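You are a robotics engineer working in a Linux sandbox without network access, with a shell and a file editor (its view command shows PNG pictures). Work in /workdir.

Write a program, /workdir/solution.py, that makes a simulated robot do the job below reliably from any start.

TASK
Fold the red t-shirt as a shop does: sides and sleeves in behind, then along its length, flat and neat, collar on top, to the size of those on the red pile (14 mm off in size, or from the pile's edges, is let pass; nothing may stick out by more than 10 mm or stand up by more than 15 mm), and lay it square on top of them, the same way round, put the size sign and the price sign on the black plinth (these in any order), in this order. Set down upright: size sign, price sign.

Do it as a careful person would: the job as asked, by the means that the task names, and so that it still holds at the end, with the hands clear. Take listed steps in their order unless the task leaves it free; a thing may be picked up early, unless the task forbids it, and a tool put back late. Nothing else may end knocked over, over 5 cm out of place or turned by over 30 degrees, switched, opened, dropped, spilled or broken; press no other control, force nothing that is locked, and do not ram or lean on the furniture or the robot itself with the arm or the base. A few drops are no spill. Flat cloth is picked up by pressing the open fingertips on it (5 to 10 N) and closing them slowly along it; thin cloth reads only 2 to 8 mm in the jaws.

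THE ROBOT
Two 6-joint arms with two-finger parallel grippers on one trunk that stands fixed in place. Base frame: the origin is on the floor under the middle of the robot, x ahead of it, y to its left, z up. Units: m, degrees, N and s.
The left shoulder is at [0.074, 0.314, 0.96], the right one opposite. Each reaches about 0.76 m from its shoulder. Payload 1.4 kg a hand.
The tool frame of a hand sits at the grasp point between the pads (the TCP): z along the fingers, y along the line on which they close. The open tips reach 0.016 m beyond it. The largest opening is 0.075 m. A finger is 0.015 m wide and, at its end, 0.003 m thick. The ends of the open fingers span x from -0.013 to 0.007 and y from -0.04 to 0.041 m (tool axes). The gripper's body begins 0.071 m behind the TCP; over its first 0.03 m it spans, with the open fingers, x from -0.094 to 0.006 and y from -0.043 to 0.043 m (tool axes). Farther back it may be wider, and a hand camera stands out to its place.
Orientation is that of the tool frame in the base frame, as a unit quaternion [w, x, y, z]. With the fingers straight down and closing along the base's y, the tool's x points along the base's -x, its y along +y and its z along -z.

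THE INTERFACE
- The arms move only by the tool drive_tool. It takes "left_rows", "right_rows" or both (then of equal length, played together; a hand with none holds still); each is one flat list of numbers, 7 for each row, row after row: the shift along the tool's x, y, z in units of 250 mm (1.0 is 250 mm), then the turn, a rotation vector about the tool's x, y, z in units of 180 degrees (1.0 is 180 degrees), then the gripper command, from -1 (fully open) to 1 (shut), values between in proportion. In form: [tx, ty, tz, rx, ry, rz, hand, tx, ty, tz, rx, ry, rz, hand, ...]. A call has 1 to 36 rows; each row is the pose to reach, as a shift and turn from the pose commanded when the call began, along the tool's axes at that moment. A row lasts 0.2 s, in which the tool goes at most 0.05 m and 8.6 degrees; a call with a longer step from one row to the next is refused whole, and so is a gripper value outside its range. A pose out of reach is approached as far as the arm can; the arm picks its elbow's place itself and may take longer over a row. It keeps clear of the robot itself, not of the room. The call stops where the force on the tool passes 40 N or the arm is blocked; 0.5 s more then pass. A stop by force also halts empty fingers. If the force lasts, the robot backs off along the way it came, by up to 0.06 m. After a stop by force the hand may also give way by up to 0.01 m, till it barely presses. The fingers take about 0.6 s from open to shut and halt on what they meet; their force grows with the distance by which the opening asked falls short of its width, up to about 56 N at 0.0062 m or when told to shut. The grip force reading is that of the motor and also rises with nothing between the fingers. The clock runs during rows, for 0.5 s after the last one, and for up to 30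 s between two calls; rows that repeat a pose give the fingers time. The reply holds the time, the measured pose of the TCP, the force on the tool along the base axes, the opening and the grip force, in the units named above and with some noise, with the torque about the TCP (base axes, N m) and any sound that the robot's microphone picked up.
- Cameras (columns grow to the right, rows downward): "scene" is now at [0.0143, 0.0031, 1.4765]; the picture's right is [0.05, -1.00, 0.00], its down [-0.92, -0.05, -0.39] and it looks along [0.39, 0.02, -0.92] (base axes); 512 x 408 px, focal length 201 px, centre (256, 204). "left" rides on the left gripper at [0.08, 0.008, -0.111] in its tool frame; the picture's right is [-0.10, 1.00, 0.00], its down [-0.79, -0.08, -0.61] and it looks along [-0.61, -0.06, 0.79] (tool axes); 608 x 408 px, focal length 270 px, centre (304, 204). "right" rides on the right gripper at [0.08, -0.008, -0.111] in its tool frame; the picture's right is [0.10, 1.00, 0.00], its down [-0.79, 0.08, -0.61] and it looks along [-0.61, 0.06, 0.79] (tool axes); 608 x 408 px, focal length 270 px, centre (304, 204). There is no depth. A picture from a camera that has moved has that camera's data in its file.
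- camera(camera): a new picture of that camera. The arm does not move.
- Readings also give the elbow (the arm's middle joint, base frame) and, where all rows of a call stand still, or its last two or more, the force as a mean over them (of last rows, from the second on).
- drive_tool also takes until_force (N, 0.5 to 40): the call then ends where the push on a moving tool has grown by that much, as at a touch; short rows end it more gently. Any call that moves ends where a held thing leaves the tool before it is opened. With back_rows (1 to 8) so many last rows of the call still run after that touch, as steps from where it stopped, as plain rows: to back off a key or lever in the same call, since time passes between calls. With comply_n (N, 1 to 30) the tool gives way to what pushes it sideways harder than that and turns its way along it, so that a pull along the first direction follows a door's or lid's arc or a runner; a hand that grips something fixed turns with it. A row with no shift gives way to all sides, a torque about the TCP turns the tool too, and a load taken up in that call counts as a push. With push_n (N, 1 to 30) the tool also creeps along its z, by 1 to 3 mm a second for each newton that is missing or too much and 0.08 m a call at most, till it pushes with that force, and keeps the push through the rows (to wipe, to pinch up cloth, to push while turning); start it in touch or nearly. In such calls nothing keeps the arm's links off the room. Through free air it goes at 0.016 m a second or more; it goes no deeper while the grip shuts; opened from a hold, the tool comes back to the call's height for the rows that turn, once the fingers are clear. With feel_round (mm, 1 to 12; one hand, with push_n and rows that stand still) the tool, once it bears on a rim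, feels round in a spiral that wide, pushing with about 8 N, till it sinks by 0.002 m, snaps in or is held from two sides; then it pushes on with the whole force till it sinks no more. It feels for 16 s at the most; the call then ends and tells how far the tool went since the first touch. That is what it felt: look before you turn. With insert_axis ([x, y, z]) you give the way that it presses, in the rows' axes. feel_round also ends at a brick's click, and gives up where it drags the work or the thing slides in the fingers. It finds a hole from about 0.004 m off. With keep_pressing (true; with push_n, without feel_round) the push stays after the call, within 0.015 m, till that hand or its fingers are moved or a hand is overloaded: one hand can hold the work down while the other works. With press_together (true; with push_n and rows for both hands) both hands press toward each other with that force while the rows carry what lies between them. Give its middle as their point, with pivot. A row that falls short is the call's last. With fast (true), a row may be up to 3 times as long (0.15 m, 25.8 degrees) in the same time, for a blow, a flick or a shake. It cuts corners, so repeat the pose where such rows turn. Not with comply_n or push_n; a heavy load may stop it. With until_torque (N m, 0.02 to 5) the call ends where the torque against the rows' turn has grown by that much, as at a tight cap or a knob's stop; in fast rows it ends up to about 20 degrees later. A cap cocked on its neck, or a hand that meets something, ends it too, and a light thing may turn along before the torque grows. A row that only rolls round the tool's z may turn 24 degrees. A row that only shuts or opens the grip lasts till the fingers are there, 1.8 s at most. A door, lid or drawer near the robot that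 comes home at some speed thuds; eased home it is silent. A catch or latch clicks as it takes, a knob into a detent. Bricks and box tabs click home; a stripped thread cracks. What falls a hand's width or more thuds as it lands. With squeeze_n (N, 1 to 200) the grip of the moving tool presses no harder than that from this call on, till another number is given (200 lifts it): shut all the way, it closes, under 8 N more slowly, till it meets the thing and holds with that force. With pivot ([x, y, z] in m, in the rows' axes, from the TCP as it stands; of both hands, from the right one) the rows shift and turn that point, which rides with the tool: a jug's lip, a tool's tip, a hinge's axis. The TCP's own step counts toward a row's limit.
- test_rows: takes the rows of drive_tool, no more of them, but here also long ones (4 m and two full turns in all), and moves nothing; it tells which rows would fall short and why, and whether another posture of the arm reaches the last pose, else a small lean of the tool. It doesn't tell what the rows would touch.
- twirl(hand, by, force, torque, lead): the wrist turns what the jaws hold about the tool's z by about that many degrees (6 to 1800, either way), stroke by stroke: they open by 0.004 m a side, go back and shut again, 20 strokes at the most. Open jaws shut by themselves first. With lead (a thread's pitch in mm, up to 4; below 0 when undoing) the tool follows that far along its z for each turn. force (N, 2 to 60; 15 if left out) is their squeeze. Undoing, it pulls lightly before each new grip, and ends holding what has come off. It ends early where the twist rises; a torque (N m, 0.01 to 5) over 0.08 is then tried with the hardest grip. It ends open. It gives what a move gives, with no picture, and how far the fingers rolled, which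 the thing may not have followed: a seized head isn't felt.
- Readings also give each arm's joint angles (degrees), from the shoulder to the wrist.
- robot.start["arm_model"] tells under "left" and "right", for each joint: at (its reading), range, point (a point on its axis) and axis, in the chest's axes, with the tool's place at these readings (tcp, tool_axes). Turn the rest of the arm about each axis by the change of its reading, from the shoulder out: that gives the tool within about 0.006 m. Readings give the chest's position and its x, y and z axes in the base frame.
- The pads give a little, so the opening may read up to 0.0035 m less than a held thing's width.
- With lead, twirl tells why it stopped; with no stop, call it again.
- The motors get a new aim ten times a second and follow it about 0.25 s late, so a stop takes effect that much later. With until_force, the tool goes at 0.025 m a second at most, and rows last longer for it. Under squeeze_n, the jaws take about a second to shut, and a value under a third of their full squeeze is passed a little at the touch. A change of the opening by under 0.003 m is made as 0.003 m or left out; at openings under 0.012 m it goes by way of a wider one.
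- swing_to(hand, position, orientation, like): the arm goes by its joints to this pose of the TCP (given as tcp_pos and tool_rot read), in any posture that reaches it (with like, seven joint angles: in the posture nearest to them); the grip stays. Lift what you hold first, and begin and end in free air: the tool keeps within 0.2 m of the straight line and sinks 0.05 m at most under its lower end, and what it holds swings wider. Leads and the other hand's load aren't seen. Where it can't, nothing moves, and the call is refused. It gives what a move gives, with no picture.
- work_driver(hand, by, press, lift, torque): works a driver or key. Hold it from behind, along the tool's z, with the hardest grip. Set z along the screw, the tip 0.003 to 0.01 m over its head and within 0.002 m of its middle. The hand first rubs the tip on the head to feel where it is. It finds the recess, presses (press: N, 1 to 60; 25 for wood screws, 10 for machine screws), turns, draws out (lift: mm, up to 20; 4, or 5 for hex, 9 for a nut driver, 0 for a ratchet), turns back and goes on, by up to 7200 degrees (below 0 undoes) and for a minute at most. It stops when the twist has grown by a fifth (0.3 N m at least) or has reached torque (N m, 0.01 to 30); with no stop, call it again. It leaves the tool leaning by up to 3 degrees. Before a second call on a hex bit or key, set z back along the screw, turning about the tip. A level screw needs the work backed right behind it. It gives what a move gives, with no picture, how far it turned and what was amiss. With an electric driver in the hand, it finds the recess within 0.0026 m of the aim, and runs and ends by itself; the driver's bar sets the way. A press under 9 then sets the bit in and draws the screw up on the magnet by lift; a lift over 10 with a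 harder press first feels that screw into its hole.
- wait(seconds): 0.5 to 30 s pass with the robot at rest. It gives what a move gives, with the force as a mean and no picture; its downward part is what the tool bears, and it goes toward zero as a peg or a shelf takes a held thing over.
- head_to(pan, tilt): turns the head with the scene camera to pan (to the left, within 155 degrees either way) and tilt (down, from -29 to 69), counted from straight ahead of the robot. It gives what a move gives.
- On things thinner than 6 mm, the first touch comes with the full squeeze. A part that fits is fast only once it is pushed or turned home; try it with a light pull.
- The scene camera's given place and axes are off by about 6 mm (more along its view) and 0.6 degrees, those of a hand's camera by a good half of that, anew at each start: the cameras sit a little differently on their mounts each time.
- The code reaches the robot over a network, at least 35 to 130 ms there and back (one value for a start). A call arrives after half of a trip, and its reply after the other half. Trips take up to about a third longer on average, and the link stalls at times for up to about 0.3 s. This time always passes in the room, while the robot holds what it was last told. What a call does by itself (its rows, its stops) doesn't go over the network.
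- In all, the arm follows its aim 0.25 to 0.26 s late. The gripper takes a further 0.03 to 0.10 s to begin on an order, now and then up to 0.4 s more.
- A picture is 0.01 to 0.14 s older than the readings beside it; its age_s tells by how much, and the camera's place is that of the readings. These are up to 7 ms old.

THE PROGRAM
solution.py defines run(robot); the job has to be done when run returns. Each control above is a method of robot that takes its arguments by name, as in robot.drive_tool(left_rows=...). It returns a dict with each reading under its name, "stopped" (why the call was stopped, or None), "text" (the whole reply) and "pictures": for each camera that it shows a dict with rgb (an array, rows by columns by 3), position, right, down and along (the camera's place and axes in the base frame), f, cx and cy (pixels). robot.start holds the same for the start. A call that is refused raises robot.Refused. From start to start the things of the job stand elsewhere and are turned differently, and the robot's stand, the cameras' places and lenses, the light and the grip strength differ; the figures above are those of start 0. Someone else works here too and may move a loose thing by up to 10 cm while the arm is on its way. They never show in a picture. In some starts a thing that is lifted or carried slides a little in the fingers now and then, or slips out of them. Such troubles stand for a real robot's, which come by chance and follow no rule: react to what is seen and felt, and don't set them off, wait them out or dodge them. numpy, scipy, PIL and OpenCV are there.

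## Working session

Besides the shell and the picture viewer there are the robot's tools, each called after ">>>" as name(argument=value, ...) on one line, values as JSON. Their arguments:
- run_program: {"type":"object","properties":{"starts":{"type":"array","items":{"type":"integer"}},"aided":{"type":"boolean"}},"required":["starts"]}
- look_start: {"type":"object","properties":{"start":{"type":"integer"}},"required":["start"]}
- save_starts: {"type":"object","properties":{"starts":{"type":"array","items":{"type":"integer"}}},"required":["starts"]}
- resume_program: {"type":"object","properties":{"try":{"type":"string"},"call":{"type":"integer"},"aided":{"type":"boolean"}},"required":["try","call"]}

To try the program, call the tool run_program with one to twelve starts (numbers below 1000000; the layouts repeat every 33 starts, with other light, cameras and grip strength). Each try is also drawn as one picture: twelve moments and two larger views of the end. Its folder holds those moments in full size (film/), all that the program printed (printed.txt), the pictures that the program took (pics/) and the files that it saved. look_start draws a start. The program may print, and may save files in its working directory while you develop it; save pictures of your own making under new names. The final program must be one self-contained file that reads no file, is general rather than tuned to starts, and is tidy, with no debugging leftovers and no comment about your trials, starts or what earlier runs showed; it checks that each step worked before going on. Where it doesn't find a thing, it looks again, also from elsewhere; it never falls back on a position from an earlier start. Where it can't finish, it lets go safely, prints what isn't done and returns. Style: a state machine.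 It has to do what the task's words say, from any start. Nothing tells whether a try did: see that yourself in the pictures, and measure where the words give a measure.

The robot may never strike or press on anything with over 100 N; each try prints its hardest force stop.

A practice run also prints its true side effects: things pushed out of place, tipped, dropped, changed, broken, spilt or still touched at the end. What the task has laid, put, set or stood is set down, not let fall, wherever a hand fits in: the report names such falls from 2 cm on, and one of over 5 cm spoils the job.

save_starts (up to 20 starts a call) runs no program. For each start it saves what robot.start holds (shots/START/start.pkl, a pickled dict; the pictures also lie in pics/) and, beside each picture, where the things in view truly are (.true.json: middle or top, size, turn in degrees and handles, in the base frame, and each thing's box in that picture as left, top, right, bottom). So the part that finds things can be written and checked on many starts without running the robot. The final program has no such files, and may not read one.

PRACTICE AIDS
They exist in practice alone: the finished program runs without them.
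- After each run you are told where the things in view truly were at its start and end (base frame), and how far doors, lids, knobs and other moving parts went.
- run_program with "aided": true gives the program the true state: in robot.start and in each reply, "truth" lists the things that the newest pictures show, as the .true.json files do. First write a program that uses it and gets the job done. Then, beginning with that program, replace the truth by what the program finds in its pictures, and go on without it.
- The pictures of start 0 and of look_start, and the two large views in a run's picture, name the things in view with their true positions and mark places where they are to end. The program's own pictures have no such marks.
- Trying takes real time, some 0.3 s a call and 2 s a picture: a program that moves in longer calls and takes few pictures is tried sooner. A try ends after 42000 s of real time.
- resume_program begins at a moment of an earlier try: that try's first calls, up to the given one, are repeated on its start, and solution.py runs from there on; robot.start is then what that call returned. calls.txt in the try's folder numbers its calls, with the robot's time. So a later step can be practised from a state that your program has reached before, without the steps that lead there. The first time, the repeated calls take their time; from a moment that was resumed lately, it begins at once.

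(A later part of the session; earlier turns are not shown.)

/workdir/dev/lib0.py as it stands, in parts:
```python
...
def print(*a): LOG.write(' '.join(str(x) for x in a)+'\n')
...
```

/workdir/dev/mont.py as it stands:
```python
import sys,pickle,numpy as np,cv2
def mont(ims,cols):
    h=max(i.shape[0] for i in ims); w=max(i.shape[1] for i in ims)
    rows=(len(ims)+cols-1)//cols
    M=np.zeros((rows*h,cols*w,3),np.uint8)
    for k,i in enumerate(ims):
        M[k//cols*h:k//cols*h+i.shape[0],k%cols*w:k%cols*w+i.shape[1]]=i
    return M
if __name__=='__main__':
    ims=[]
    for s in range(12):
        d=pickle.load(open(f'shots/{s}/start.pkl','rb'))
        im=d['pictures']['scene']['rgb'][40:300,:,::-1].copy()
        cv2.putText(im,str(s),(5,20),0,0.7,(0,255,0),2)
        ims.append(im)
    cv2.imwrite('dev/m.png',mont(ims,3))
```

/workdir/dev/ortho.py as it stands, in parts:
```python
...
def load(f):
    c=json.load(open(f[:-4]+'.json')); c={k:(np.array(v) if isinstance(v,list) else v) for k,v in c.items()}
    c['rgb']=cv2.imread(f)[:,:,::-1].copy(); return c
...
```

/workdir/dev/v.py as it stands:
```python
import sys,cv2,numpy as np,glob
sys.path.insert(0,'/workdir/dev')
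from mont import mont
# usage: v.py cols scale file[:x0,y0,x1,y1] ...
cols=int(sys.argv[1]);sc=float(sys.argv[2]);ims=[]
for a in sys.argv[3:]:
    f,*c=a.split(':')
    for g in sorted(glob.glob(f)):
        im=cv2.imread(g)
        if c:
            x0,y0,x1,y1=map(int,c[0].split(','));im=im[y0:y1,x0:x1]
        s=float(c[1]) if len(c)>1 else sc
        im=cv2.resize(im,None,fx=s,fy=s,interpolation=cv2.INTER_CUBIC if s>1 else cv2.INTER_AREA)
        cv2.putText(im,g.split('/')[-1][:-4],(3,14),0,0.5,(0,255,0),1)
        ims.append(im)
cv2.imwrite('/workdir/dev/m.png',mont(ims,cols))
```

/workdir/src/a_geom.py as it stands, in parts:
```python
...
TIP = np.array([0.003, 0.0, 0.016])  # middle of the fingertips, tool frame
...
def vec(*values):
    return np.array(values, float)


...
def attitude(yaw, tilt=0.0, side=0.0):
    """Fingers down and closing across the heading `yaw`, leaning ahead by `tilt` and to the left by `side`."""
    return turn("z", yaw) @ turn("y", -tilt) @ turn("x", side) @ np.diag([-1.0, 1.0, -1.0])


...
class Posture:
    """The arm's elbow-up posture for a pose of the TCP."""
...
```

```bash
cd /workdir; F=""; for s in 16 49 82 115 148 181 214 247 280 313 346 379; do F="$F runs/010_start$s/v*Rdone_s.png"; echo "== $s $(grep '^L ' runs/010_start$s/log.txt | cut -c34-)"; grep -E "PROF|NOTOK|Error|Failed" runs/010_start$s/log.txt | grep -v "PROF cal" | cut -c8-150; done; python3 dev/ortho.py 6 0.30,0.75,-0.2,0.2,0.745,0.0013 $F
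```

```text
== 16 f': 0.3, 'opening': 0.03, 'cyaw': 30.7, 'eyaw': -30.7, 'zend': 0.018, 'arc': 0.9, 'mid': 0.0, 'steps': ((0, 0), (0, -20), (0, 0), (10, 0), (10, 10))}
L_2_0          L   99  110   84   72  nan  nan  nan | R  133  133  133  134  nan  nan  121 | W  231  243  217  206  nan  nan  nan
L_2_-19        L   89  105   72   63   58  nan  nan | R  133  133  133  134  nan  nan  121 | W  222  239  205  197  nan  nan  nan
L_1_0          L   93  106   75   68  nan  nan  nan | R  133  133  133  134  nan  nan  120 | W  225  239  208  202  nan  nan  nan
L_12_1         L   90  107   76   68  nan   62  nan | R  133  133  134  134  nan  nan  121 | W  223  240  209  201  nan  nan  nan
L_11_11        L   90  107   76   69   67  nan  nan | R  133  133  133  134  nan  nan  121 | W  223  241  210  203  nan  nan  nan
Ldone          L   92  107   76   68   66   68   69 | R  133  133  134  134  nan  nan  120 | W  224  241  209  201  nan  nan  190
R_-1_-1        L   98  101   74   71   72   72   73 | R   96  113   87   72  nan  nan  nan | W  194  215  162  143  nan  nan  nan
R_0_-21        L   98  102   75   71   72   73   75 | R   83  109   75  nan   59  nan  nan | W  181  212  149  nan  131  nan  nan
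R_-1_-1        L   96  102   74   71   72   73   74 | R   89  108   78   69  nan  nan  nan | W  186  211  153  140  nan  nan  nan
R_10_-1        L   98  101   74   71   72   73   74 | R   86  106   77   67  nan   64  nan | W  184  207  151  138  nan  137  nan
R_9_9          L   98  102   75   71   72   73   74 | R   87  107   77   69   68   70  nan | W  185  210  151  140  140  143  nan
.3 r n=24 tip=[ 165.5 -565.4  259.6] d=[-7. -3. 27.] z=[-0.09 -0.02 -1.  ] F=[1.6, -3.7, 1.8] w=74.8 gf=0.1 wall=419   NOTOK
se Failed(f"the {hand} arm was stopped on its way")
th>.Failed: the right arm was stopped on its way
== 49 f': 0.3, 'opening': 0.03, 'cyaw': 30.7, 'eyaw': -30.7, 'zend': 0.018, 'arc': 0.9, 'mid': 0.0, 'steps': ((-10, 0), (0, 0), (10, 0), (20, 0))}
L_-6_2         L   90   88   84  nan   77  nan  nan | R  134  133  133  134  nan  nan  122 | W  223  221  217  nan  nan  nan  nan
L_4_0          L   75   74   75  nan  nan  nan  nan | R  133  134  134  134  nan  nan  121 | W  209  208  209  nan  nan  nan  nan
L_13_0         L   60   63   67   70  nan   68  nan | R  134  133  134  134  nan  nan  121 | W  194  196  201  204  nan  nan  nan
L_24_1         L   44   50   59   65  nan   73  nan | R  133  133  134  134  nan  nan  123 | W  177  184  193  199  nan  nan  nan
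Ldone          L   49   55   61   68   71   76   81 | R  133  134  134  134  nan  nan  123 | W  182  189  195  202  nan  nan  204
R_-9_1         L   49   56   63   69   73   77   80 | R   88   86   82  nan   68  nan  nan | W  137  141  144  nan  141  nan  nan
R_2_1          L   49   56   62   68   74   77   80 | R   75   74   73  nan  nan  nan  nan | W  124  130  136  nan  nan  nan  nan
R_11_0         L   48   55   63   69   73   77   80 | R   69   71   72   71  nan  nan  nan | W  117  126  135  140  nan  nan  nan
R_20_1         L   49   56   62   69   73   78   80 | R   54   59   62  nan  nan  nan  nan | W  103  115  124  nan  nan  nan  nan
.4 r n=24 tip=[ 163.2 -564.8  259.9] d=[-11.  -2.  28.] z=[-0.09 -0.02 -1.  ] F=[1.4, -3.1, 1.3] w=75.0 gf=0.0 wall=386   NOTOK
se Failed(f"the {hand} arm was stopped on its way")
th>.Failed: the right arm was stopped on its way
== 82 f': 0.3, 'opening': 0.03, 'cyaw': 30.7, 'eyaw': -30.7, 'zend': 0.018, 'arc': 0.9, 'mid': 0.0, 'steps': ((-10, -25), (5, -25), (5, 0), (5, 15))}
L_-12_-25      L   74   72   69  nan  nan  nan  nan | R  134  134  134  134  nan  nan  122 | W  208  207  203  nan  nan  nan  nan
L_3_-26        L   61   61   61  nan  nan  nan  nan | R  134  134  134  134  nan  nan  121 | W  195  195  195  nan  nan  nan  nan
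L_5_-1         L   62   61   61   60  nan  nan  nan | R  134  134  134  134  nan  nan  121 | W  196  195  195  194  nan  nan  nan
L_3_14         L   63   62   62   61   60  nan  nan | R  134  134  134  134  nan  nan  124 | W  197  196  196  195  nan  nan  nan
Ldone          L   62   62   62   60   60   60   59 | R  134  134  134  133  nan  nan  122 | W  196  196  196  194  nan  nan  180
R_-12_-21      L   63   63   62   62   61  nan  nan | R   73   72   69  nan  nan  nan  nan | W  136  135  131  nan  nan  nan  nan
R_2_-23        L   63   63   62   61   61  nan  nan | R   63   63   61  nan  nan  nan  nan | W  126  126  124  nan  nan  nan  nan
R_3_1          L   64   63   61   58   56   55  nan | R   64   65   64  nan   62  nan  nan | W  127  127  125  nan  118  nan  nan
R_4_15         L   63   59   54   48   41  nan  nan | R   64   68   72  nan  nan  nan  nan | W  127  127  126  nan  nan  nan  nan
.9 r n=24 tip=[ 165.5 -563.   262.5] d=[-5. -3. 29.] z=[-0.09 -0.02 -1.  ] F=[1.0, -2.9, 0.8] w=74.5 gf=0.1 wall=415   NOTOK
se Failed(f"the {hand} arm was stopped on its way")
th>.Failed: the right arm was stopped on its way
== 115 f': 0.3, 'opening': 0.03, 'cyaw': 30.7, 'eyaw': -30.7, 'zend': 0.018, 'arc': 0.9, 'mid': 0.0, 'steps': ((-20, -10), (0, -10), (10, -10), (10, 10))}
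L_-18_-10      L   95   91   84  nan   63  nan  nan | R  135  134  134  133  nan  nan  122 | W  229  225  218  nan  nan  nan  nan
L_2_-10        L   71   71   71  nan   72  nan  nan | R  135  134  134  134  nan  nan  122 | W  206  205  205  nan  nan  nan  nan
L_10_-10       L   58   60   63   68  nan  nan  nan | R  134  134  134  133  nan  nan  122 | W  192  194  197  201  nan  nan  nan
L_11_10        L   60   63   68   71   72  nan  nan | R  134  134  134  133  nan  nan  122 | W  195  198  202  205  nan  nan  nan
Ldone          L   61   63   68   70   71   71   74 | R  135  134  134  133  nan  nan  122 | W  196  197  202  204  nan  nan  195
R_-20_-8       L   63   64   70   71   72   72  nan | R   95   87   82  nan  nan  nan  nan | W  158  151  151  nan  nan  nan  nan
R_0_-8         L   63   64   70   71   72   71  nan | R   73   72   72  nan   54  nan  nan | W  136  136  141  nan  126  nan  nan
R_10_-8        L   63   65   69   71   72   70  nan | R   62   62   64  nan   62  nan  nan | W  125  127  133  nan  133  nan  nan
R_10_12        L   63   64   69   71   72   70   71 | R   60   62   65   69  nan  nan  nan | W  123  127  134  139  nan  nan  nan
.0 r n=24 tip=[ 163.  -566.7  270.3] d=[-9. -4. 37.] z=[-0.11 -0.03 -0.99] F=[1.3, 0.2, -0.1] w=74.7 gf=0.1 wall=401   NOTOK
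se Failed(f"the {hand} arm was stopped on its way")
th>.Failed: the right arm was stopped on its way
== 148 f': 0.3, 'opening': 0.03, 'cyaw': 30.7, 'eyaw': -30.7, 'zend': 0.018, 'arc': 0.9, 'mid': -0.02, 'steps': ((0, 0), (0, -20), (0, 0), (10, 0), (10, 10))}
L_1_2          L   81   80   79  nan  nan  nan  nan | R  134  134  134  134  nan  nan  123 | W  215  213  214  nan  nan  nan  nan
L_1_-19        L   67   68   67  nan  nan  nan  nan | R  134  134  134  134  nan  nan  123 | W  200  202  202  nan  nan  nan  nan
L_0_1          L   70   71   70  nan   68  nan  nan | R  133  134  134  134  nan  nan  125 | W  203  205  204  nan  nan  nan  nan
L_10_1         L   63   65   68   69  nan  nan  nan | R  133  134  134  134  nan  nan  123 | W  196  199  202  204  nan  nan  nan
L_10_11        L   64   68   70   70   71  nan  nan | R  134  134  134  134  nan  nan  123 | W  198  202  204  204  nan  nan  nan
Ldone          L   67   69   70   70   69   65   72 | R  134  134  134  134  nan  nan  125 | W  201  203  204  204  nan  nan  197
R_-1_-2        L   67   70   70   70   70   66   72 | R   72   72   70  nan  nan  nan  nan | W  139  141  140  nan  nan  nan  nan
R_-2_-24       L   67   70   71   70   70  nan  nan | R   61   61   61  nan  nan  nan  nan | W  128  131  131  nan  nan  nan  nan
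R_-1_-3        L   67   70   71   70   70   66   72 | R   62   63   62   61  nan  nan  nan | W  129  132  132  131  nan  nan  nan
R_9_-5         L   67   70   70   71   70   66   72 | R   55   58   60   61  nan  nan  nan | W  122  128  130  131  nan  nan  nan
R_8_6          L   67   70   70   71   70   66   71 | R   56   59   61   61   62  nan  nan | W  123  129  131  132  132  nan  nan
Rdone          L   67   70   71   71   70   65   72 | R   58   61   61   61   61   62   61 | W  125  131  132  132  131  127  132
== 181 f': 0.3, 'opening': 0.03, 'cyaw': 30.7, 'eyaw': -30.7, 'zend': 0.035, 'arc': 0.9, 'mid': 0.0, 'steps': ((-10, 0), (0, 0), (10, 0), (20, 0))}
L_-10_0        L  108  104   86  nan  nan  nan  nan | R  134  133  134  134  nan  nan  123 | W  242  238  219  nan  nan  nan  nan
L_-1_-1        L   99   97   77   72  nan   63  nan | R  134  134  134  134  nan  nan  123 | W  233  231  211  206  nan  nan  nan
L_9_-1         L   82   83   71   69  nan   65  nan | R  134  133  134  134  nan  nan  123 | W  216  216  204  203  nan  nan  nan
L_18_-1        L   64   63   62   63   66  nan  nan | R  132  133  134  134  nan  nan  123 | W  196  196  196  197  nan  nan  nan
Ldone          L   65   65   62   62   60   55   52 | R  132  133  134  134  nan  nan  123 | W  197  198  196  196  nan  nan  174
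R_-11_-1       L   63   63   65   64   62   57   53 | R   85   83   79  nan  nan  nan  nan | W  149  146  144  nan  nan  nan  nan
R_-1_-2        L   65   63   65   64   62   57   53 | R   75   74   73   70  nan  nan  nan | W  140  137  137  134  nan  nan  nan
R_9_-2         L   63   63   65   64   62   56   52 | R   65   65   66   68  nan  nan  nan | W  128  128  131  132  nan  nan  nan
R_19_-2        L   63   64   65   64   62   57   52 | R   47   51   57   62  nan   66  nan | W  110  115  121  126  nan  123  nan
.3 r n=23 tip=[ 166.  -565.1  254.8] d=[-7. -2. 21.] z=[-0.09 -0.01 -1.  ] F=[0.3, -0.3, 0.4] w=74.8 gf=0.2 wall=397   NOTOK
se Failed(f"the {hand} arm was stopped on its way")
th>.Failed: the right arm was stopped on its way
== 214 f': 0.3, 'opening': 0.03, 'cyaw': 30.7, 'eyaw': -30.7, 'zend': 0.035, 'arc': 0.9, 'mid': 0.0, 'steps': ((-10, -25), (5, -25), (5, 0), (5, 15))}
L_-10_-25      L   98  103   70  nan   54  nan  nan | R  134  134  134  134  nan  nan  123 | W  232  237  204  nan  nan  nan  nan
L_5_-26        L   79   89   60   59  nan  nan  nan | R  134  134  134  134  nan  nan  122 | W  214  224  193  193  nan  nan  nan
L_4_-1         L   82   91   60   60   58  nan  nan | R  134  134  134  134  nan  nan  122 | W  215  225  194  194  nan  nan  nan
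L_4_14         L   82   89   61   60   59  nan  nan | R  134  134  134  134  nan  nan  122 | W  216  223  195  194  nan  nan  nan
Ldone          L   82   90   60   59   56   54   50 | R  134  134  134  134  nan  nan  122 | W  216  224  194  193  nan  nan  172
R_-11_-22      L   82   90   61   61   58  nan  nan | R   77   72   67  nan   53  nan  nan | W  159  162  128  nan  111  nan  nan
R_4_-23        L   82   90   61   61   59  nan  nan | R   62   60   59  nan   51  nan  nan | W  144  150  120  nan  110  nan  nan
R_3_1          L   82   90   62   61   58   55   52 | R   64   63   62   61   61  nan  nan | W  146  153  124  122  119  nan  nan
R_2_16         L   82   90   61   61   59   55   52 | R   65   64   65   64   65  nan  nan | W  147  154  126  125  124  nan  nan
.3 r n=24 tip=[ 445.8 -443.3  234.4] d=[275. 139.   4.] z=[ 0.06 -0.12 -0.99] F=[3.5, -2.4, 0.8] w=74.8 gf=0.0 wall=432   NOTOK
se Failed(f"the {hand} arm was stopped on its way")
th>.Failed: the right arm was stopped on its way
== 247 f': 0.3, 'opening': 0.03, 'cyaw': 30.7, 'eyaw': -30.7, 'zend': 0.018, 'arc': 1.1, 'mid': 0.0, 'steps': ((0, 0), (0, -20), (0, 0), (10, 0), (10, 10))}
L_-2_-1        L   99  112   90  nan   73  nan  nan | R  133  133  134  134  nan  nan  123 | W  232  246  223  nan  nan  nan  nan
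L_-2_-22       L   89  108   78  nan   55  nan  nan | R  133  133  134  134  nan  nan  123 | W  222  241  212  nan  nan  nan  nan
L_-2_-2        L   93  109   81  nan  nan  nan  nan | R  133  133  133  134  nan  nan  121 | W  226  242  214  nan  nan  nan  nan
L_8_-3         L   91  108   81   69  nan  nan  nan | R  133  133  134  134  nan  nan  121 | W  224  241  214  203  nan  nan  nan
L_8_7          L   95  108   80   70   68  nan  nan | R  133  134  134  133  nan  nan  121 | W  228  242  214  203  nan  nan  nan
Ldone          L   91  108   79   68   66   64   67 | R  133  133  134  134  nan  nan  123 | W  224  242  213  202  nan  nan  190
R_-4_-2        L   97  102   76   70   69   68   71 | R   85   93   78  nan   73  nan  nan | W  182  195  155  nan  142  nan  nan
R_-3_-23       L   98  102   77   70   69  nan  nan | R   73   82   69  nan   52  nan  nan | W  171  185  145  nan  121  nan  nan
R_-4_-2        L   98  102   76   70   69   68   72 | R   79   86   74  nan   67  nan  nan | W  176  188  150  nan  137  nan  nan
R_6_-3         L   98  102   76   71   70   69   72 | R   73   83   72   64  nan  nan  nan | W  171  185  148  135  nan  nan  nan
R_6_7          L   98  102   76   70   69   68   72 | R   73   85   71   65  nan  nan  nan | W  171  187  147  136  nan  nan  nan
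Rdone          L   97  102   77   70   70   69   71 | R   79   88   73   65   66   65   66 | W  176  190  150  135  136  134  137
== 280 f': 0.15, 'opening': 0.03, 'cyaw': 30.7, 'eyaw': -30.7, 'zend': 0.018, 'arc': 0.9, 'mid': 0.0, 'steps': ((0, 0), (0, -20), (0, 0), (10, 0), (10, 10))}
L_3_2          L   92   99   71  nan  nan  nan  nan | R  133  133  133  134  nan  nan  123 | W  225  232  205  nan  nan  nan  nan
L_2_-19        L   84   95   64  nan   59  nan  nan | R  133  133  133  134  nan  nan  124 | W  217  228  198  nan  nan  nan  nan
L_2_0          L   85   95   67  nan  nan  nan  nan | R  132  133  133  134  nan  nan  124 | W  218  228  200  nan  nan  nan  nan
L_12_0         L   85   95   66   64  nan  nan  nan | R  133  133  133  134  nan  nan  123 | W  218  228  199  198  nan  nan  nan
L_12_9         L   85   95   67   65   67  nan  nan | R  133  133  133  134  nan  nan  121 | W  218  228  201  199  nan  nan  nan
Ldone          L   86   95   67   64   66   66   67 | R  133  133  134  134  nan  nan  123 | W  218  228  201  198  nan  nan  190
R_-2_-1        L   89   91   70   69   71   71   72 | R   92  115   85   70  nan  nan  nan | W  181  206  155  139  nan  nan  nan
R_-1_-21       L   89   91   72   71   72   73  nan | R   77  107   69  nan   58  nan  nan | W  166  198  141  nan  130  nan  nan
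R_-1_-1        L   89   91   72   71   72   73   73 | R   86  109   78   68  nan  nan  nan | W  175  200  149  139  nan  nan  nan
R_9_-2         L   89   91   71   71   72   72   72 | R   81  107   71   62  nan  nan  nan | W  170  198  143  133  nan  nan  nan
R_8_9          L   89   91   71   72   72   73   72 | R   81  105   72   63   64  nan  nan | W  169  196  143  134  137  nan  nan
.6 r n=24 tip=[ 164.  -572.6  276. ] d=[-8. -8. 43.] z=[-0.11 -0.05 -0.99] F=[1.0, -3.5, 2.2] w=74.7 gf=0.1 wall=453   NOTOK
se Failed(f"the {hand} arm was stopped on its way")
th>.Failed: the right arm was stopped on its way
== 313 f': 0.5, 'opening': 0.03, 'cyaw': 30.7, 'eyaw': -30.7, 'zend': 0.018, 'arc': 0.9, 'mid': 0.0, 'steps': ((-10, -25), (5, -25), (5, 0), (5, 15))}
L_-12_-28      L   75   73   71  nan  nan  nan  nan | R  134  133  134  134  nan  nan  125 | W  208  206  204  nan  nan  nan  nan
L_3_-28        L   58   60   60  nan  nan  nan  nan | R  134  133  134  134  nan  nan  123 | W  192  194  194  nan  nan  nan  nan
L_4_-3         L   60   61   61   61  nan   54  nan | R  134  133  134  134  nan  nan  123 | W  194  195  194  195  nan  nan  nan
L_2_11         L   62   62   62   61   61  nan  nan | R  134  133  134  134  nan  nan  125 | W  196  195  196  195  nan  nan  nan
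Ldone          L   62   62   61   61   61   61   61 | R  134  133  134  134  nan  nan  125 | W  195  195  195  195  nan  nan  186
R_-11_-25      L   61   62   62   61   60  nan  nan | R   69   65   62  nan  nan  nan  nan | W  130  126  124  nan  nan  nan  nan
R_3_-25        L   62   63   63   63   62  nan  nan | R   60   59   57  nan  nan  nan  nan | W  122  122  120  nan  nan  nan  nan
R_4_-2         L   62   62   63   63   61   60  nan | R   62   61   60  nan  nan  nan  nan | W  124  123  123  nan  nan  nan  nan
R_4_13         L   62   62   63   63   61   60   58 | R   65   64   64   64  nan   59  nan | W  127  127  126  126  nan  118  nan
Rdone          L   62   63   63   63   61   62   59 | R   67   66   65   64   64   64   66 | W  129  129  128  127  125  126  125
== 346 f': 0.3, 'opening': 0.03, 'cyaw': 30.7, 'eyaw': -30.7, 'zend': 0.018, 'arc': 0.5, 'mid': 0.0, 'steps': ((0, 0), (0, -20), (0, 0), (10, 0), (10, 10))}
L_0_-2         L   76   77   75  nan   74  nan  nan | R  134  134  134  133  nan  nan  120 | W  211  211  209  nan  nan  nan  nan
L_0_-22        L   67   67   66  nan   54  nan  nan | R  134  134  134  134  nan  nan  120 | W  201  202  200  nan  nan  nan  nan
L_0_-2         L   71   71   70  nan  nan  nan  nan | R  134  134  134  133  nan  nan  122 | W  205  205  204  nan  nan  nan  nan
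L_11_-2        L   63   65   67   68  nan   60  nan | R  134  134  134  134  nan  nan  120 | W  197  199  200  202  nan  nan  nan
L_10_7         L   64   66   68   69   67  nan  nan | R  134  134  134  134  nan  nan  122 | W  197  200  202  203  nan  nan  nan
Ldone          L   67   69   69   69   66   65   63 | R  134  134  134  134  nan  nan  120 | W  201  203  203  203  nan  nan  183
R_0_1          L   68   71   71   70   67   65   63 | R   71   72   72  nan   73  nan  nan | W  140  142  143  nan  140  nan  nan
R_0_-19        L   69   70   71   70   67   65  nan | R   61   61   61  nan   55  nan  nan | W  129  132  132  nan  122  nan  nan
R_-1_0         L   68   71   71   70   67   65   63 | R   64   67   68  nan  nan  nan  nan | W  132  137  138  nan  nan  nan  nan
R_9_1          L   68   71   71   70   67   65   63 | R   59   62   63   66  nan  nan  nan | W  127  132  133  136  nan  nan  nan
R_8_10         L   68   70   71   70   67   65   63 | R   61   63   65   69   68   68  nan | W  129  134  136  140  135  133  nan
Rdone          L   68   71   71   70   67   64   63 | R   64   67   69   70   68   68   69 | W  133  138  139  140  134  132  131
== 379 f': 0.3, 'opening': 0.03, 'cyaw': 30.7, 'eyaw': -30.7, 'zend': 0.018, 'arc': 0.9, 'mid': -0.025, 'steps': ((10, 0), (10, -20), (10, 5))}
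L_11_1         L   63   65   66   67  nan  nan  nan | R  134  134  134  134  nan  nan  124 | W  197  198  199  201  nan  nan  nan
L_11_-20       L   53   55   59   61   56  nan  nan | R  134  134  134  134  nan  nan  124 | W  186  189  193  195  nan  nan  nan
L_12_5         L   55   60   62   64  nan  nan  nan | R  134  134  134  134  nan  nan  124 | W  189  194  196  198  nan  nan  nan
Ldone          L   55   60   62   63   63   62   75 | R  134  134  134  134  nan  nan  124 | W  189  194  195  197  nan  nan  199
R_9_0          L   56   60   62   63   65   63   73 | R   58   61   63   65  nan  nan  nan | W  114  121  125  128  nan  nan  nan
R_9_-22        L   56   61   62   63   65   64   73 | R   48   52   55   58   58  nan  nan | W  104  112  117  121  124  nan  nan
R_9_3          L   56   60   62   63   64   64   73 | R   50   54   59   61   63   62  nan | W  106  114  121  124  127  126  nan
.1 r n=24 tip=[ 165.5 -567.   262.9] d=[-6. -5. 30.] z=[-0.1  -0.03 -0.99] F=[0.2, 0.8, -1.0] w=75.0 gf=0.1 wall=402   NOTOK
se Failed(f"the {hand} arm was stopped on its way")
th>.Failed: the right arm was stopped on its way
```

View /workdir/dev/m.png

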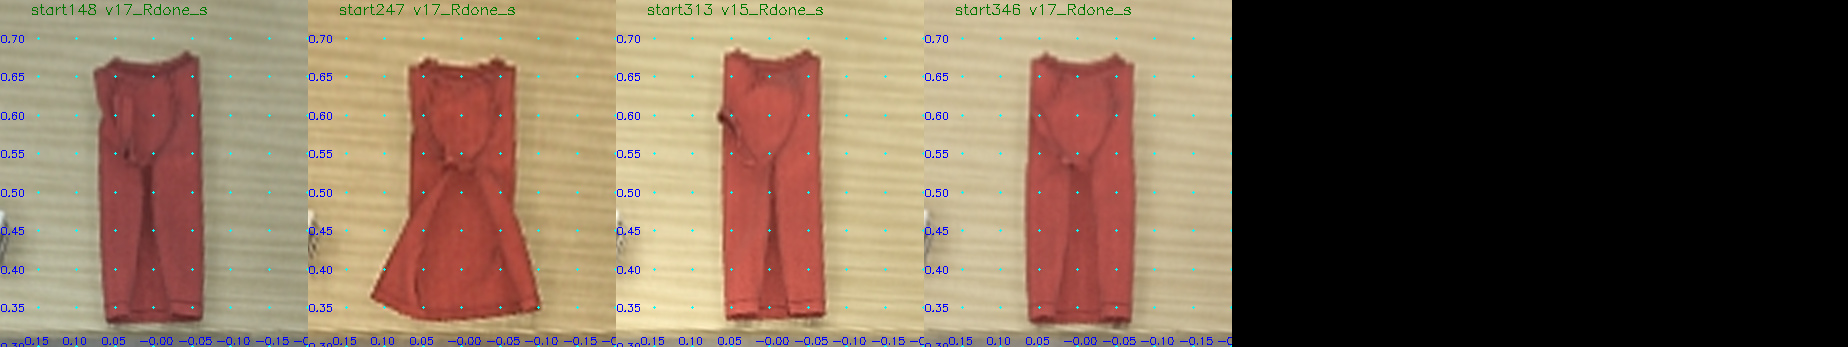

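```bash
cd /workdir; grep -B3 NOTOK runs/010_start214/log.txt | cut -c1-400; tail -5 runs/010_start214/calls.txt | cut -c1-300; grep -h "stopped in" runs/00*/log.txt | cut -c100-400 | sort | uniq | head; grep -h -E "n=6 .*w=[0-9]\.[0-9] " runs/010_start*/log.txt | cut -c1-130;  grep -h -A1 "done_s" runs/010_start*/log.txt | grep truth | cut -c1-50 | tr '\n' ' '; python3 dev/v.py 4 0.8 runs/010_start{16,49,82,115,148,181,214,247,280,313,346,379}/v*Rdone_r.png
```

```text
  t=118.6 r n=4 tip=[538.8  22.4  79.7] d=[-1. -0. -0.] z=[ 0.43  0.26 -0.86] F=[-0.7, -0.8, -2.3] w=29.6 gf=0.0 wall=425   
  t=120.5 r n=6 tip=[464.6  -1.9 162.5] d=[14. 10.  0.] z=[ 0.17  0.12 -0.98] F=[2.5, 1.2, -2.5] w=74.8 gf=0.1 wall=428   
  pic v14_Rdone_r
  t=127.3 r n=24 tip=[ 445.8 -443.3  234.4] d=[275. 139.   4.] z=[ 0.06 -0.12 -0.99] F=[3.5, -2.4, 0.8] w=74.8 gf=0.0 wall=432   NOTOK
80 120.7 s camera
81 124.0 s drive_tool
82 125.1 s wait
83 126.2 s wait
84 127.3 s wait
 w=0.0 gf=0.2 wall=244  ['stopped in row 6 (right hand): the held thing left the tool; the commanded pose is now the measured one'] NOTOK
  t=70.2 l n=6 tip=[557.1 157.1  -0.9] d=[-2.  2.  7.] z=[ 0.12  0.08 -0.99] F=[-11.4, 3.7, 5.6] w=2.7 gf=50.2 wall=76   
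  t=98.9 r n=6 tip=[ 565.1 -161.4    0.5] d=[ 0. -6.  6.] z=[ 0.16 -0.11 -0.98] F=[-6.3, -2.9, 9.0] w=3.0 gf=45.5 wall=249   
  t=76.8 l n=6 tip=[557.1 160.8  -1.6] d=[-2.  4.  6.] z=[ 0.13  0.09 -0.99] F=[-6.7, 3.8, 6.3] w=3.3 gf=38.8 wall=85   
  t=107.9 r n=6 tip=[ 565.3 -154.1    1.1] d=[0. 3. 7.] z=[ 0.18 -0.09 -0.98] F=[-5.8, -1.6, 1.4] w=3.0 gf=44.9 wall=274   
  t=71.3 l n=6 tip=[556.1 158.1  -0.4] d=[-1.  2.  7.] z=[ 0.12  0.07 -0.99] F=[-6.3, 2.1, 4.7] w=3.6 gf=20.8 wall=75   
  t=101.3 r n=6 tip=[ 561.6 -158.7    0.1] d=[-0. -1.  6.] z=[ 0.16 -0.09 -0.98] F=[-4.1, -2.3, 3.6] w=2.7 gf=60.1 wall=256   
  t=72.5 l n=6 tip=[552.5 156.6  -1.5] d=[-5.  1.  6.] z=[ 0.11  0.08 -0.99] F=[-4.7, 3.1, 7.4] w=3.1 gf=40.7 wall=70   
  t=100.7 r n=6 tip=[ 559.9 -160.5   -0. ] d=[-1. -0.  6.] z=[ 0.14 -0.08 -0.99] F=[-6.8, -3.7, 4.4] w=3.1 gf=44.1 wall=248   
  t=75.8 l n=6 tip=[553.1 157.6   0.5] d=[-6.  3.  8.] z=[ 0.11  0.09 -0.99] F=[-9.6, 2.2, 8.8] w=2.6 gf=59.5 wall=79   
  t=105.4 r n=6 tip=[ 565.  -159.     0.6] d=[-2. -5.  6.] z=[ 0.17 -0.1  -0.98] F=[-7.6, -3.0, 6.6] w=2.6 gf=59.8 wall=262   
  t=75.3 l n=6 tip=[552.7 156.3  -0.4] d=[-5.  1.  7.] z=[ 0.11  0.08 -0.99] F=[-5.6, 3.4, 6.4] w=2.9 gf=42.5 wall=75   
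  t=105.3 r n=6 tip=[ 558.5 -156.2    1.1] d=[-5.  1.  7.] z=[ 0.15 -0.09 -0.98] F=[-5.4, -3.3, 4.6] w=2.9 gf=43.2 wall=261   
  t=74.5 l n=6 tip=[544.9 153.1   0.4] d=[-3.  4.  8.] z=[ 0.07  0.06 -1.  ] F=[-8.7, 4.5, 8.7] w=2.9 gf=44.3 wall=82   
  t=105.0 r n=6 tip=[ 552.4 -152.8   -0.5] d=[-1. -1.  5.] z=[ 0.12 -0.07 -0.99] F=[-6.5, -2.8, 3.2] w=2.9 gf=60.2 wall=285   
  t=75.4 l n=6 tip=[572.7 166.2  -0.4] d=[-3. -0.  7.] z=[ 0.19  0.12 -0.97] F=[-4.9, 2.2, 5.7] w=2.9 gf=43.9 wall=82   
  t=105.3 r n=6 tip=[ 579.5 -168.2    1.4] d=[-2. -3.  7.] z=[ 0.22 -0.13 -0.97] F=[4.5, -0.1, 5.7] w=3.4 gf=26.4 wall=267   
  t=73.2 l n=6 tip=[553.7 159.2   0.5] d=[-5.  1.  8.] z=[ 0.1   0.08 -0.99] F=[-5.8, 3.2, 6.2] w=2.9 gf=38.7 wall=80   
  t=102.3 r n=6 tip=[ 563.4 -159.2    0.5] d=[-0. -3.  6.] z=[ 0.15 -0.09 -0.98] F=[-6.9, -3.3, 3.0] w=2.9 gf=60.1 wall=255   
  t=73.5 l n=6 tip=[554.  158.4  -1.1] d=[-3.  2.  6.] z=[ 0.11  0.08 -0.99] F=[-5.3, 3.0, 6.7] w=2.8 gf=57.4 wall=69   
  t=102.0 r n=6 tip=[ 562.3 -159.5    0.1] d=[0. 1. 6.] z=[ 0.14 -0.08 -0.99] F=[-6.6, -1.9, 2.4] w=2.5 gf=60.5 wall=236   
  t=72.4 l n=6 tip=[557.2 158.5  -1.5] d=[0. 2. 6.] z=[ 0.11  0.07 -0.99] F=[-9.3, 3.5, 7.3] w=2.8 gf=60.2 wall=80   
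  t=100.1 r n=6 tip=[ 560.8 -160.     0.1] d=[-1. -3.  6.] z=[ 0.15 -0.1  -0.98] F=[-7.6, -3.3, 6.2] w=2.5 gf=59.8 wall=245   
  t=73.8 l n=6 tip=[552.9 157.4  -0.7] d=[-4.  1.  7.] z=[ 0.11  0.08 -0.99] F=[-9.8, 4.0, 8.6] w=3.1 gf=59.8 wall=78   
  t=103.0 r n=6 tip=[ 559.4 -165.1   -0.7] d=[-2. -4.  5.] z=[ 0.14 -0.08 -0.99] F=[-7.6, -3.2, 9.4] w=3.1 gf=59.7 wall=257   
   truth [0.522, -0.015, 0.745] top 0.762 [[0.345,    truth [0.521, -0.017, 0.745] top 0.765 [[0.344,    truth [0.52, 0.012, 0.748] top 0.774 [[0.35, -0    truth [0.522, -0.014, 0.744] top 0.762 [[0.344,    truth [0.52, -0.022, 0.745] top 0.767 [[0.344,     truth [0.521, -0.016, 0.745] top 0.77 [[0.346,     truth [0.521, -0.014, 0.745] top 0.764 [[0.344,    truth [0.52, 0.008, 0.748] top 0.772 [[0.349, -    truth [0.522, -0.016, 0.744] top 0.762 [[0.344,    truth [0.522, -0.021, 0.745] top 0.772 [[0.344,    truth [0.523, 0.004, 0.748] top 0.773 [[0.342,     truth [0.52, -0.018, 0.744] top 0.764 [[0.345,     truth [0.519, 0.004, 0.748] top 0.767 [[0.345,     truth [0.521, -0.02, 0.745] top 0.765 [[0.344,     truth [0.524, -0.016, 0.745] top 0.763 [[0.344,    truth [0.521, -0.022, 0.745] top 0.768 [[0.343, 
```

View /workdir/dev/m.png

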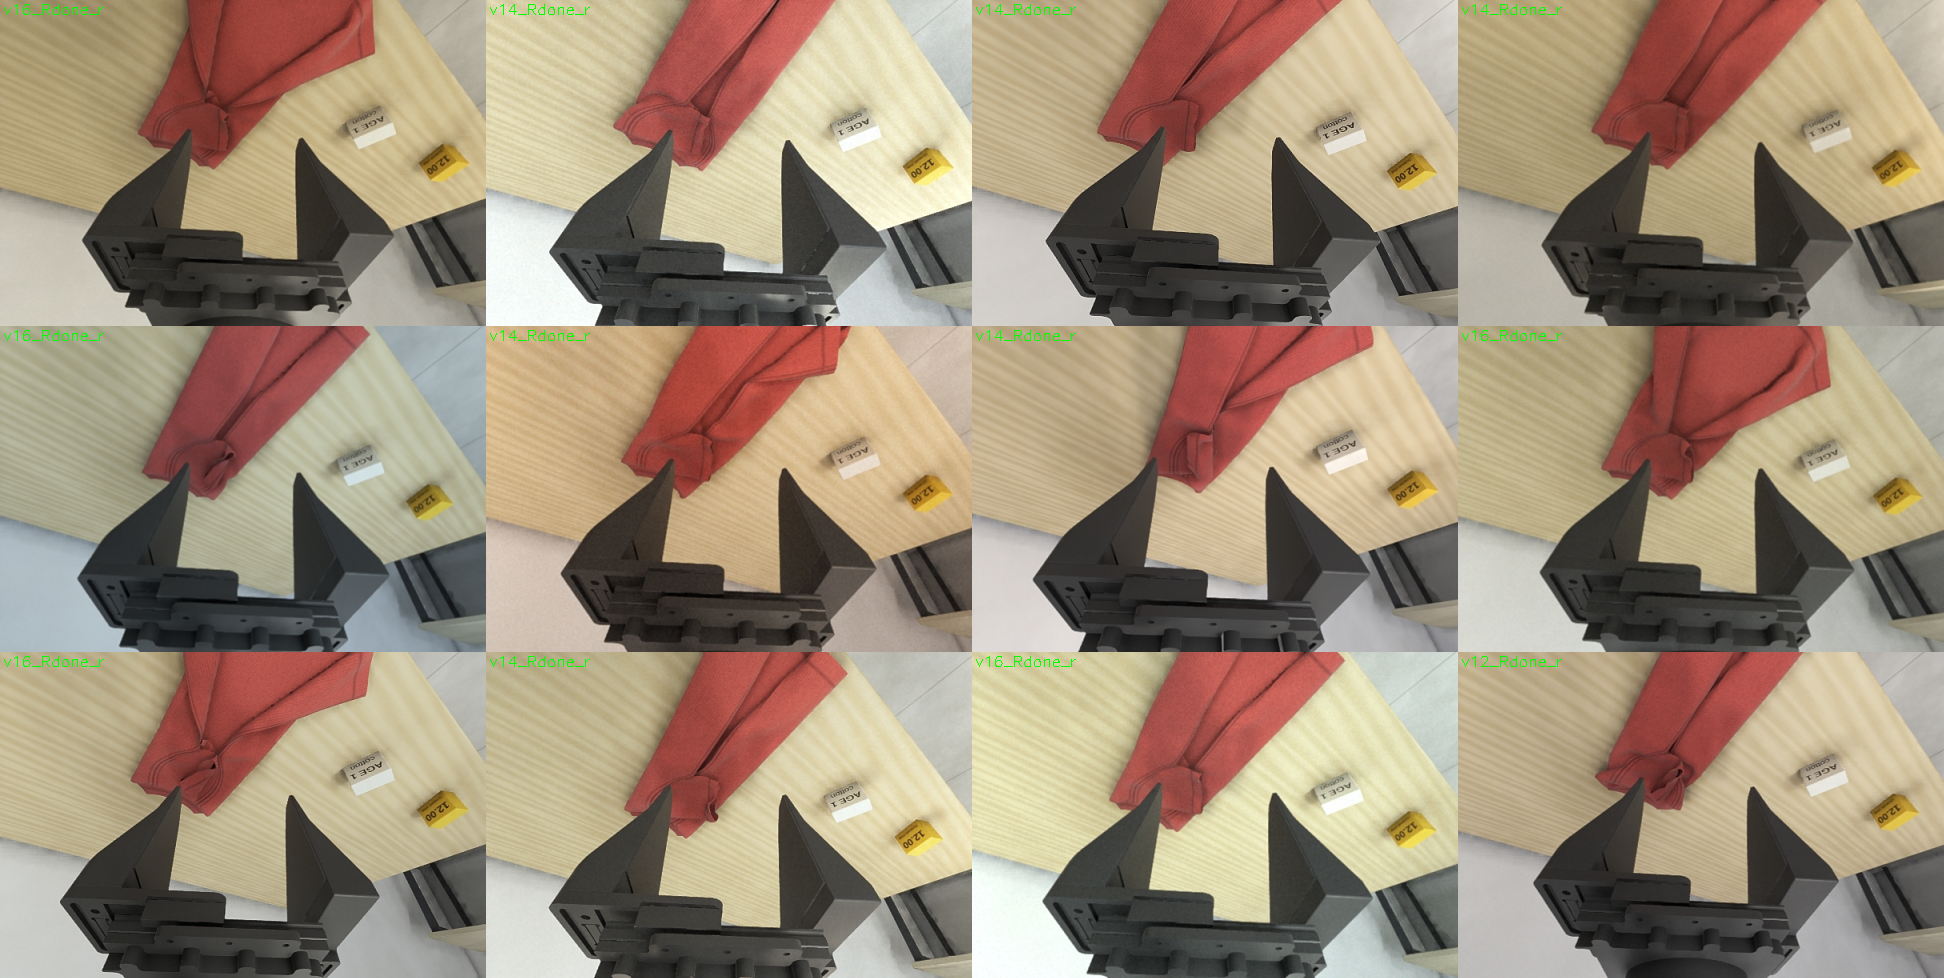

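```bash
cd /workdir; cat src/a_geom.py > /tmp/g.py; python3 - <<'EOF'
exec(open('/tmp/g.py').read())
np.set_printoptions(precision=3,suppress=True)
for tip,yaw in (((0.451,-0.012,0.91),31),((0.448,-0.0246,0.91),22),((0.444,0.0145,0.91),-27)):
    h='right' if yaw>0 else 'left'
    r=attitude(yaw,8); p=Posture(h,vec(*tip)-r@TIP,r); print(p.joints,p.slack)
import pickle
d=pickle.load(open('shots/0/start.pkl','rb'))
print([ (j['range']) for j in d['arm_model']['right']['joints']] if 'joints' in d['arm_model']['right'] else d['arm_model']['right'])
print(d['text'])
EOF
```

```text
[36.15  66.198 13.76  92.074 -0.716  5.1  ] -0.004531551254996269
[34.802 58.22  29.154 84.822 -1.767 12.681] 0.004648593988303307
[-36.224  60.866  24.008  87.229   1.278  -9.136] 0.002061661801468384
{'at': [45.65, 20.39, 0.0, 86.65, 72.72, 89.74, 45.58], 'range': [[-148.0, 173.0], [-88.0, 118.0], [0.0, 0.0], [2.0, 175.0], [-88.0, 88.0], [2.0, 178.0], [-118.0, 118.0]], 'point': [[0.06, -0.3, -0.0409], [0.074, -0.2857, 0.0], [0.074, -0.2857, 0.0], [0.1383, -0.2199, 0.2475], [0.3143, -0.0398, 0.233], [0.3421, -0.0114, 0.1592], [0.3145, -0.0394, 0.1237]], 'axis': [[0.0, 0.0, 1.0], [-0.7151, 0.699, 0.0], [0.0, 0.0, 0.0], [-0.7151, 0.699, 0.0], [-0.7151, 0.699, 0.0], [-0.699, -0.7151, -0.0043], [-0.0003, 0.0063, -1.0]], 'slides': [False, False, False, False, False, False, False], 'tcp': [0.2705, -0.0386, -0.0073], 'tool_axes': [[-1.0, -0.0012, 0.0003], [-0.0012, 1.0, 0.0063], [-0.0003, 0.0063, -1.0]]}
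t: 0.0
left_tcp_pos: [0.2837, 0.5717, 0.9529]
left_tool_rot: [-0.001, -0.002, 1.0, 0.004]
left_force: [-0.7, 0.4, 0.0]
left_moment: [0.0, 0.02, 0.0]
left_gripper_width: 0.075
left_finger_force: 0.0
left_joint angles: [-45.3, 24.2, 0.0, 81.3, 74.2, 90.4, -45.1]
left_elbow: [0.1499, 0.391, 1.2011]
right_tcp_pos: [0.2706, -0.0386, 0.9528]
right_tool_rot: [0.0, 0.0, 1.0, 0.004]
right_force: [-0.9, -0.4, -0.6]
right_moment: [-0.01, 0.0, 0.05]
right_gripper_width: 0.075
right_finger_force: 0.1
right_joint angles: [45.7, 20.4, 0.0, 86.6, 72.7, 89.7, 45.6]
right_elbow: [0.1381, -0.22, 1.2071]
chest position: [0.0, 0.0001, 0.9602]
chest axes: [[1.0, -0.0004, 0.0], [0.0004, 1.0, 0.0], [0.0, 0.0, 1.0]]
head pan, tilt: [2.9, 67.1]
```

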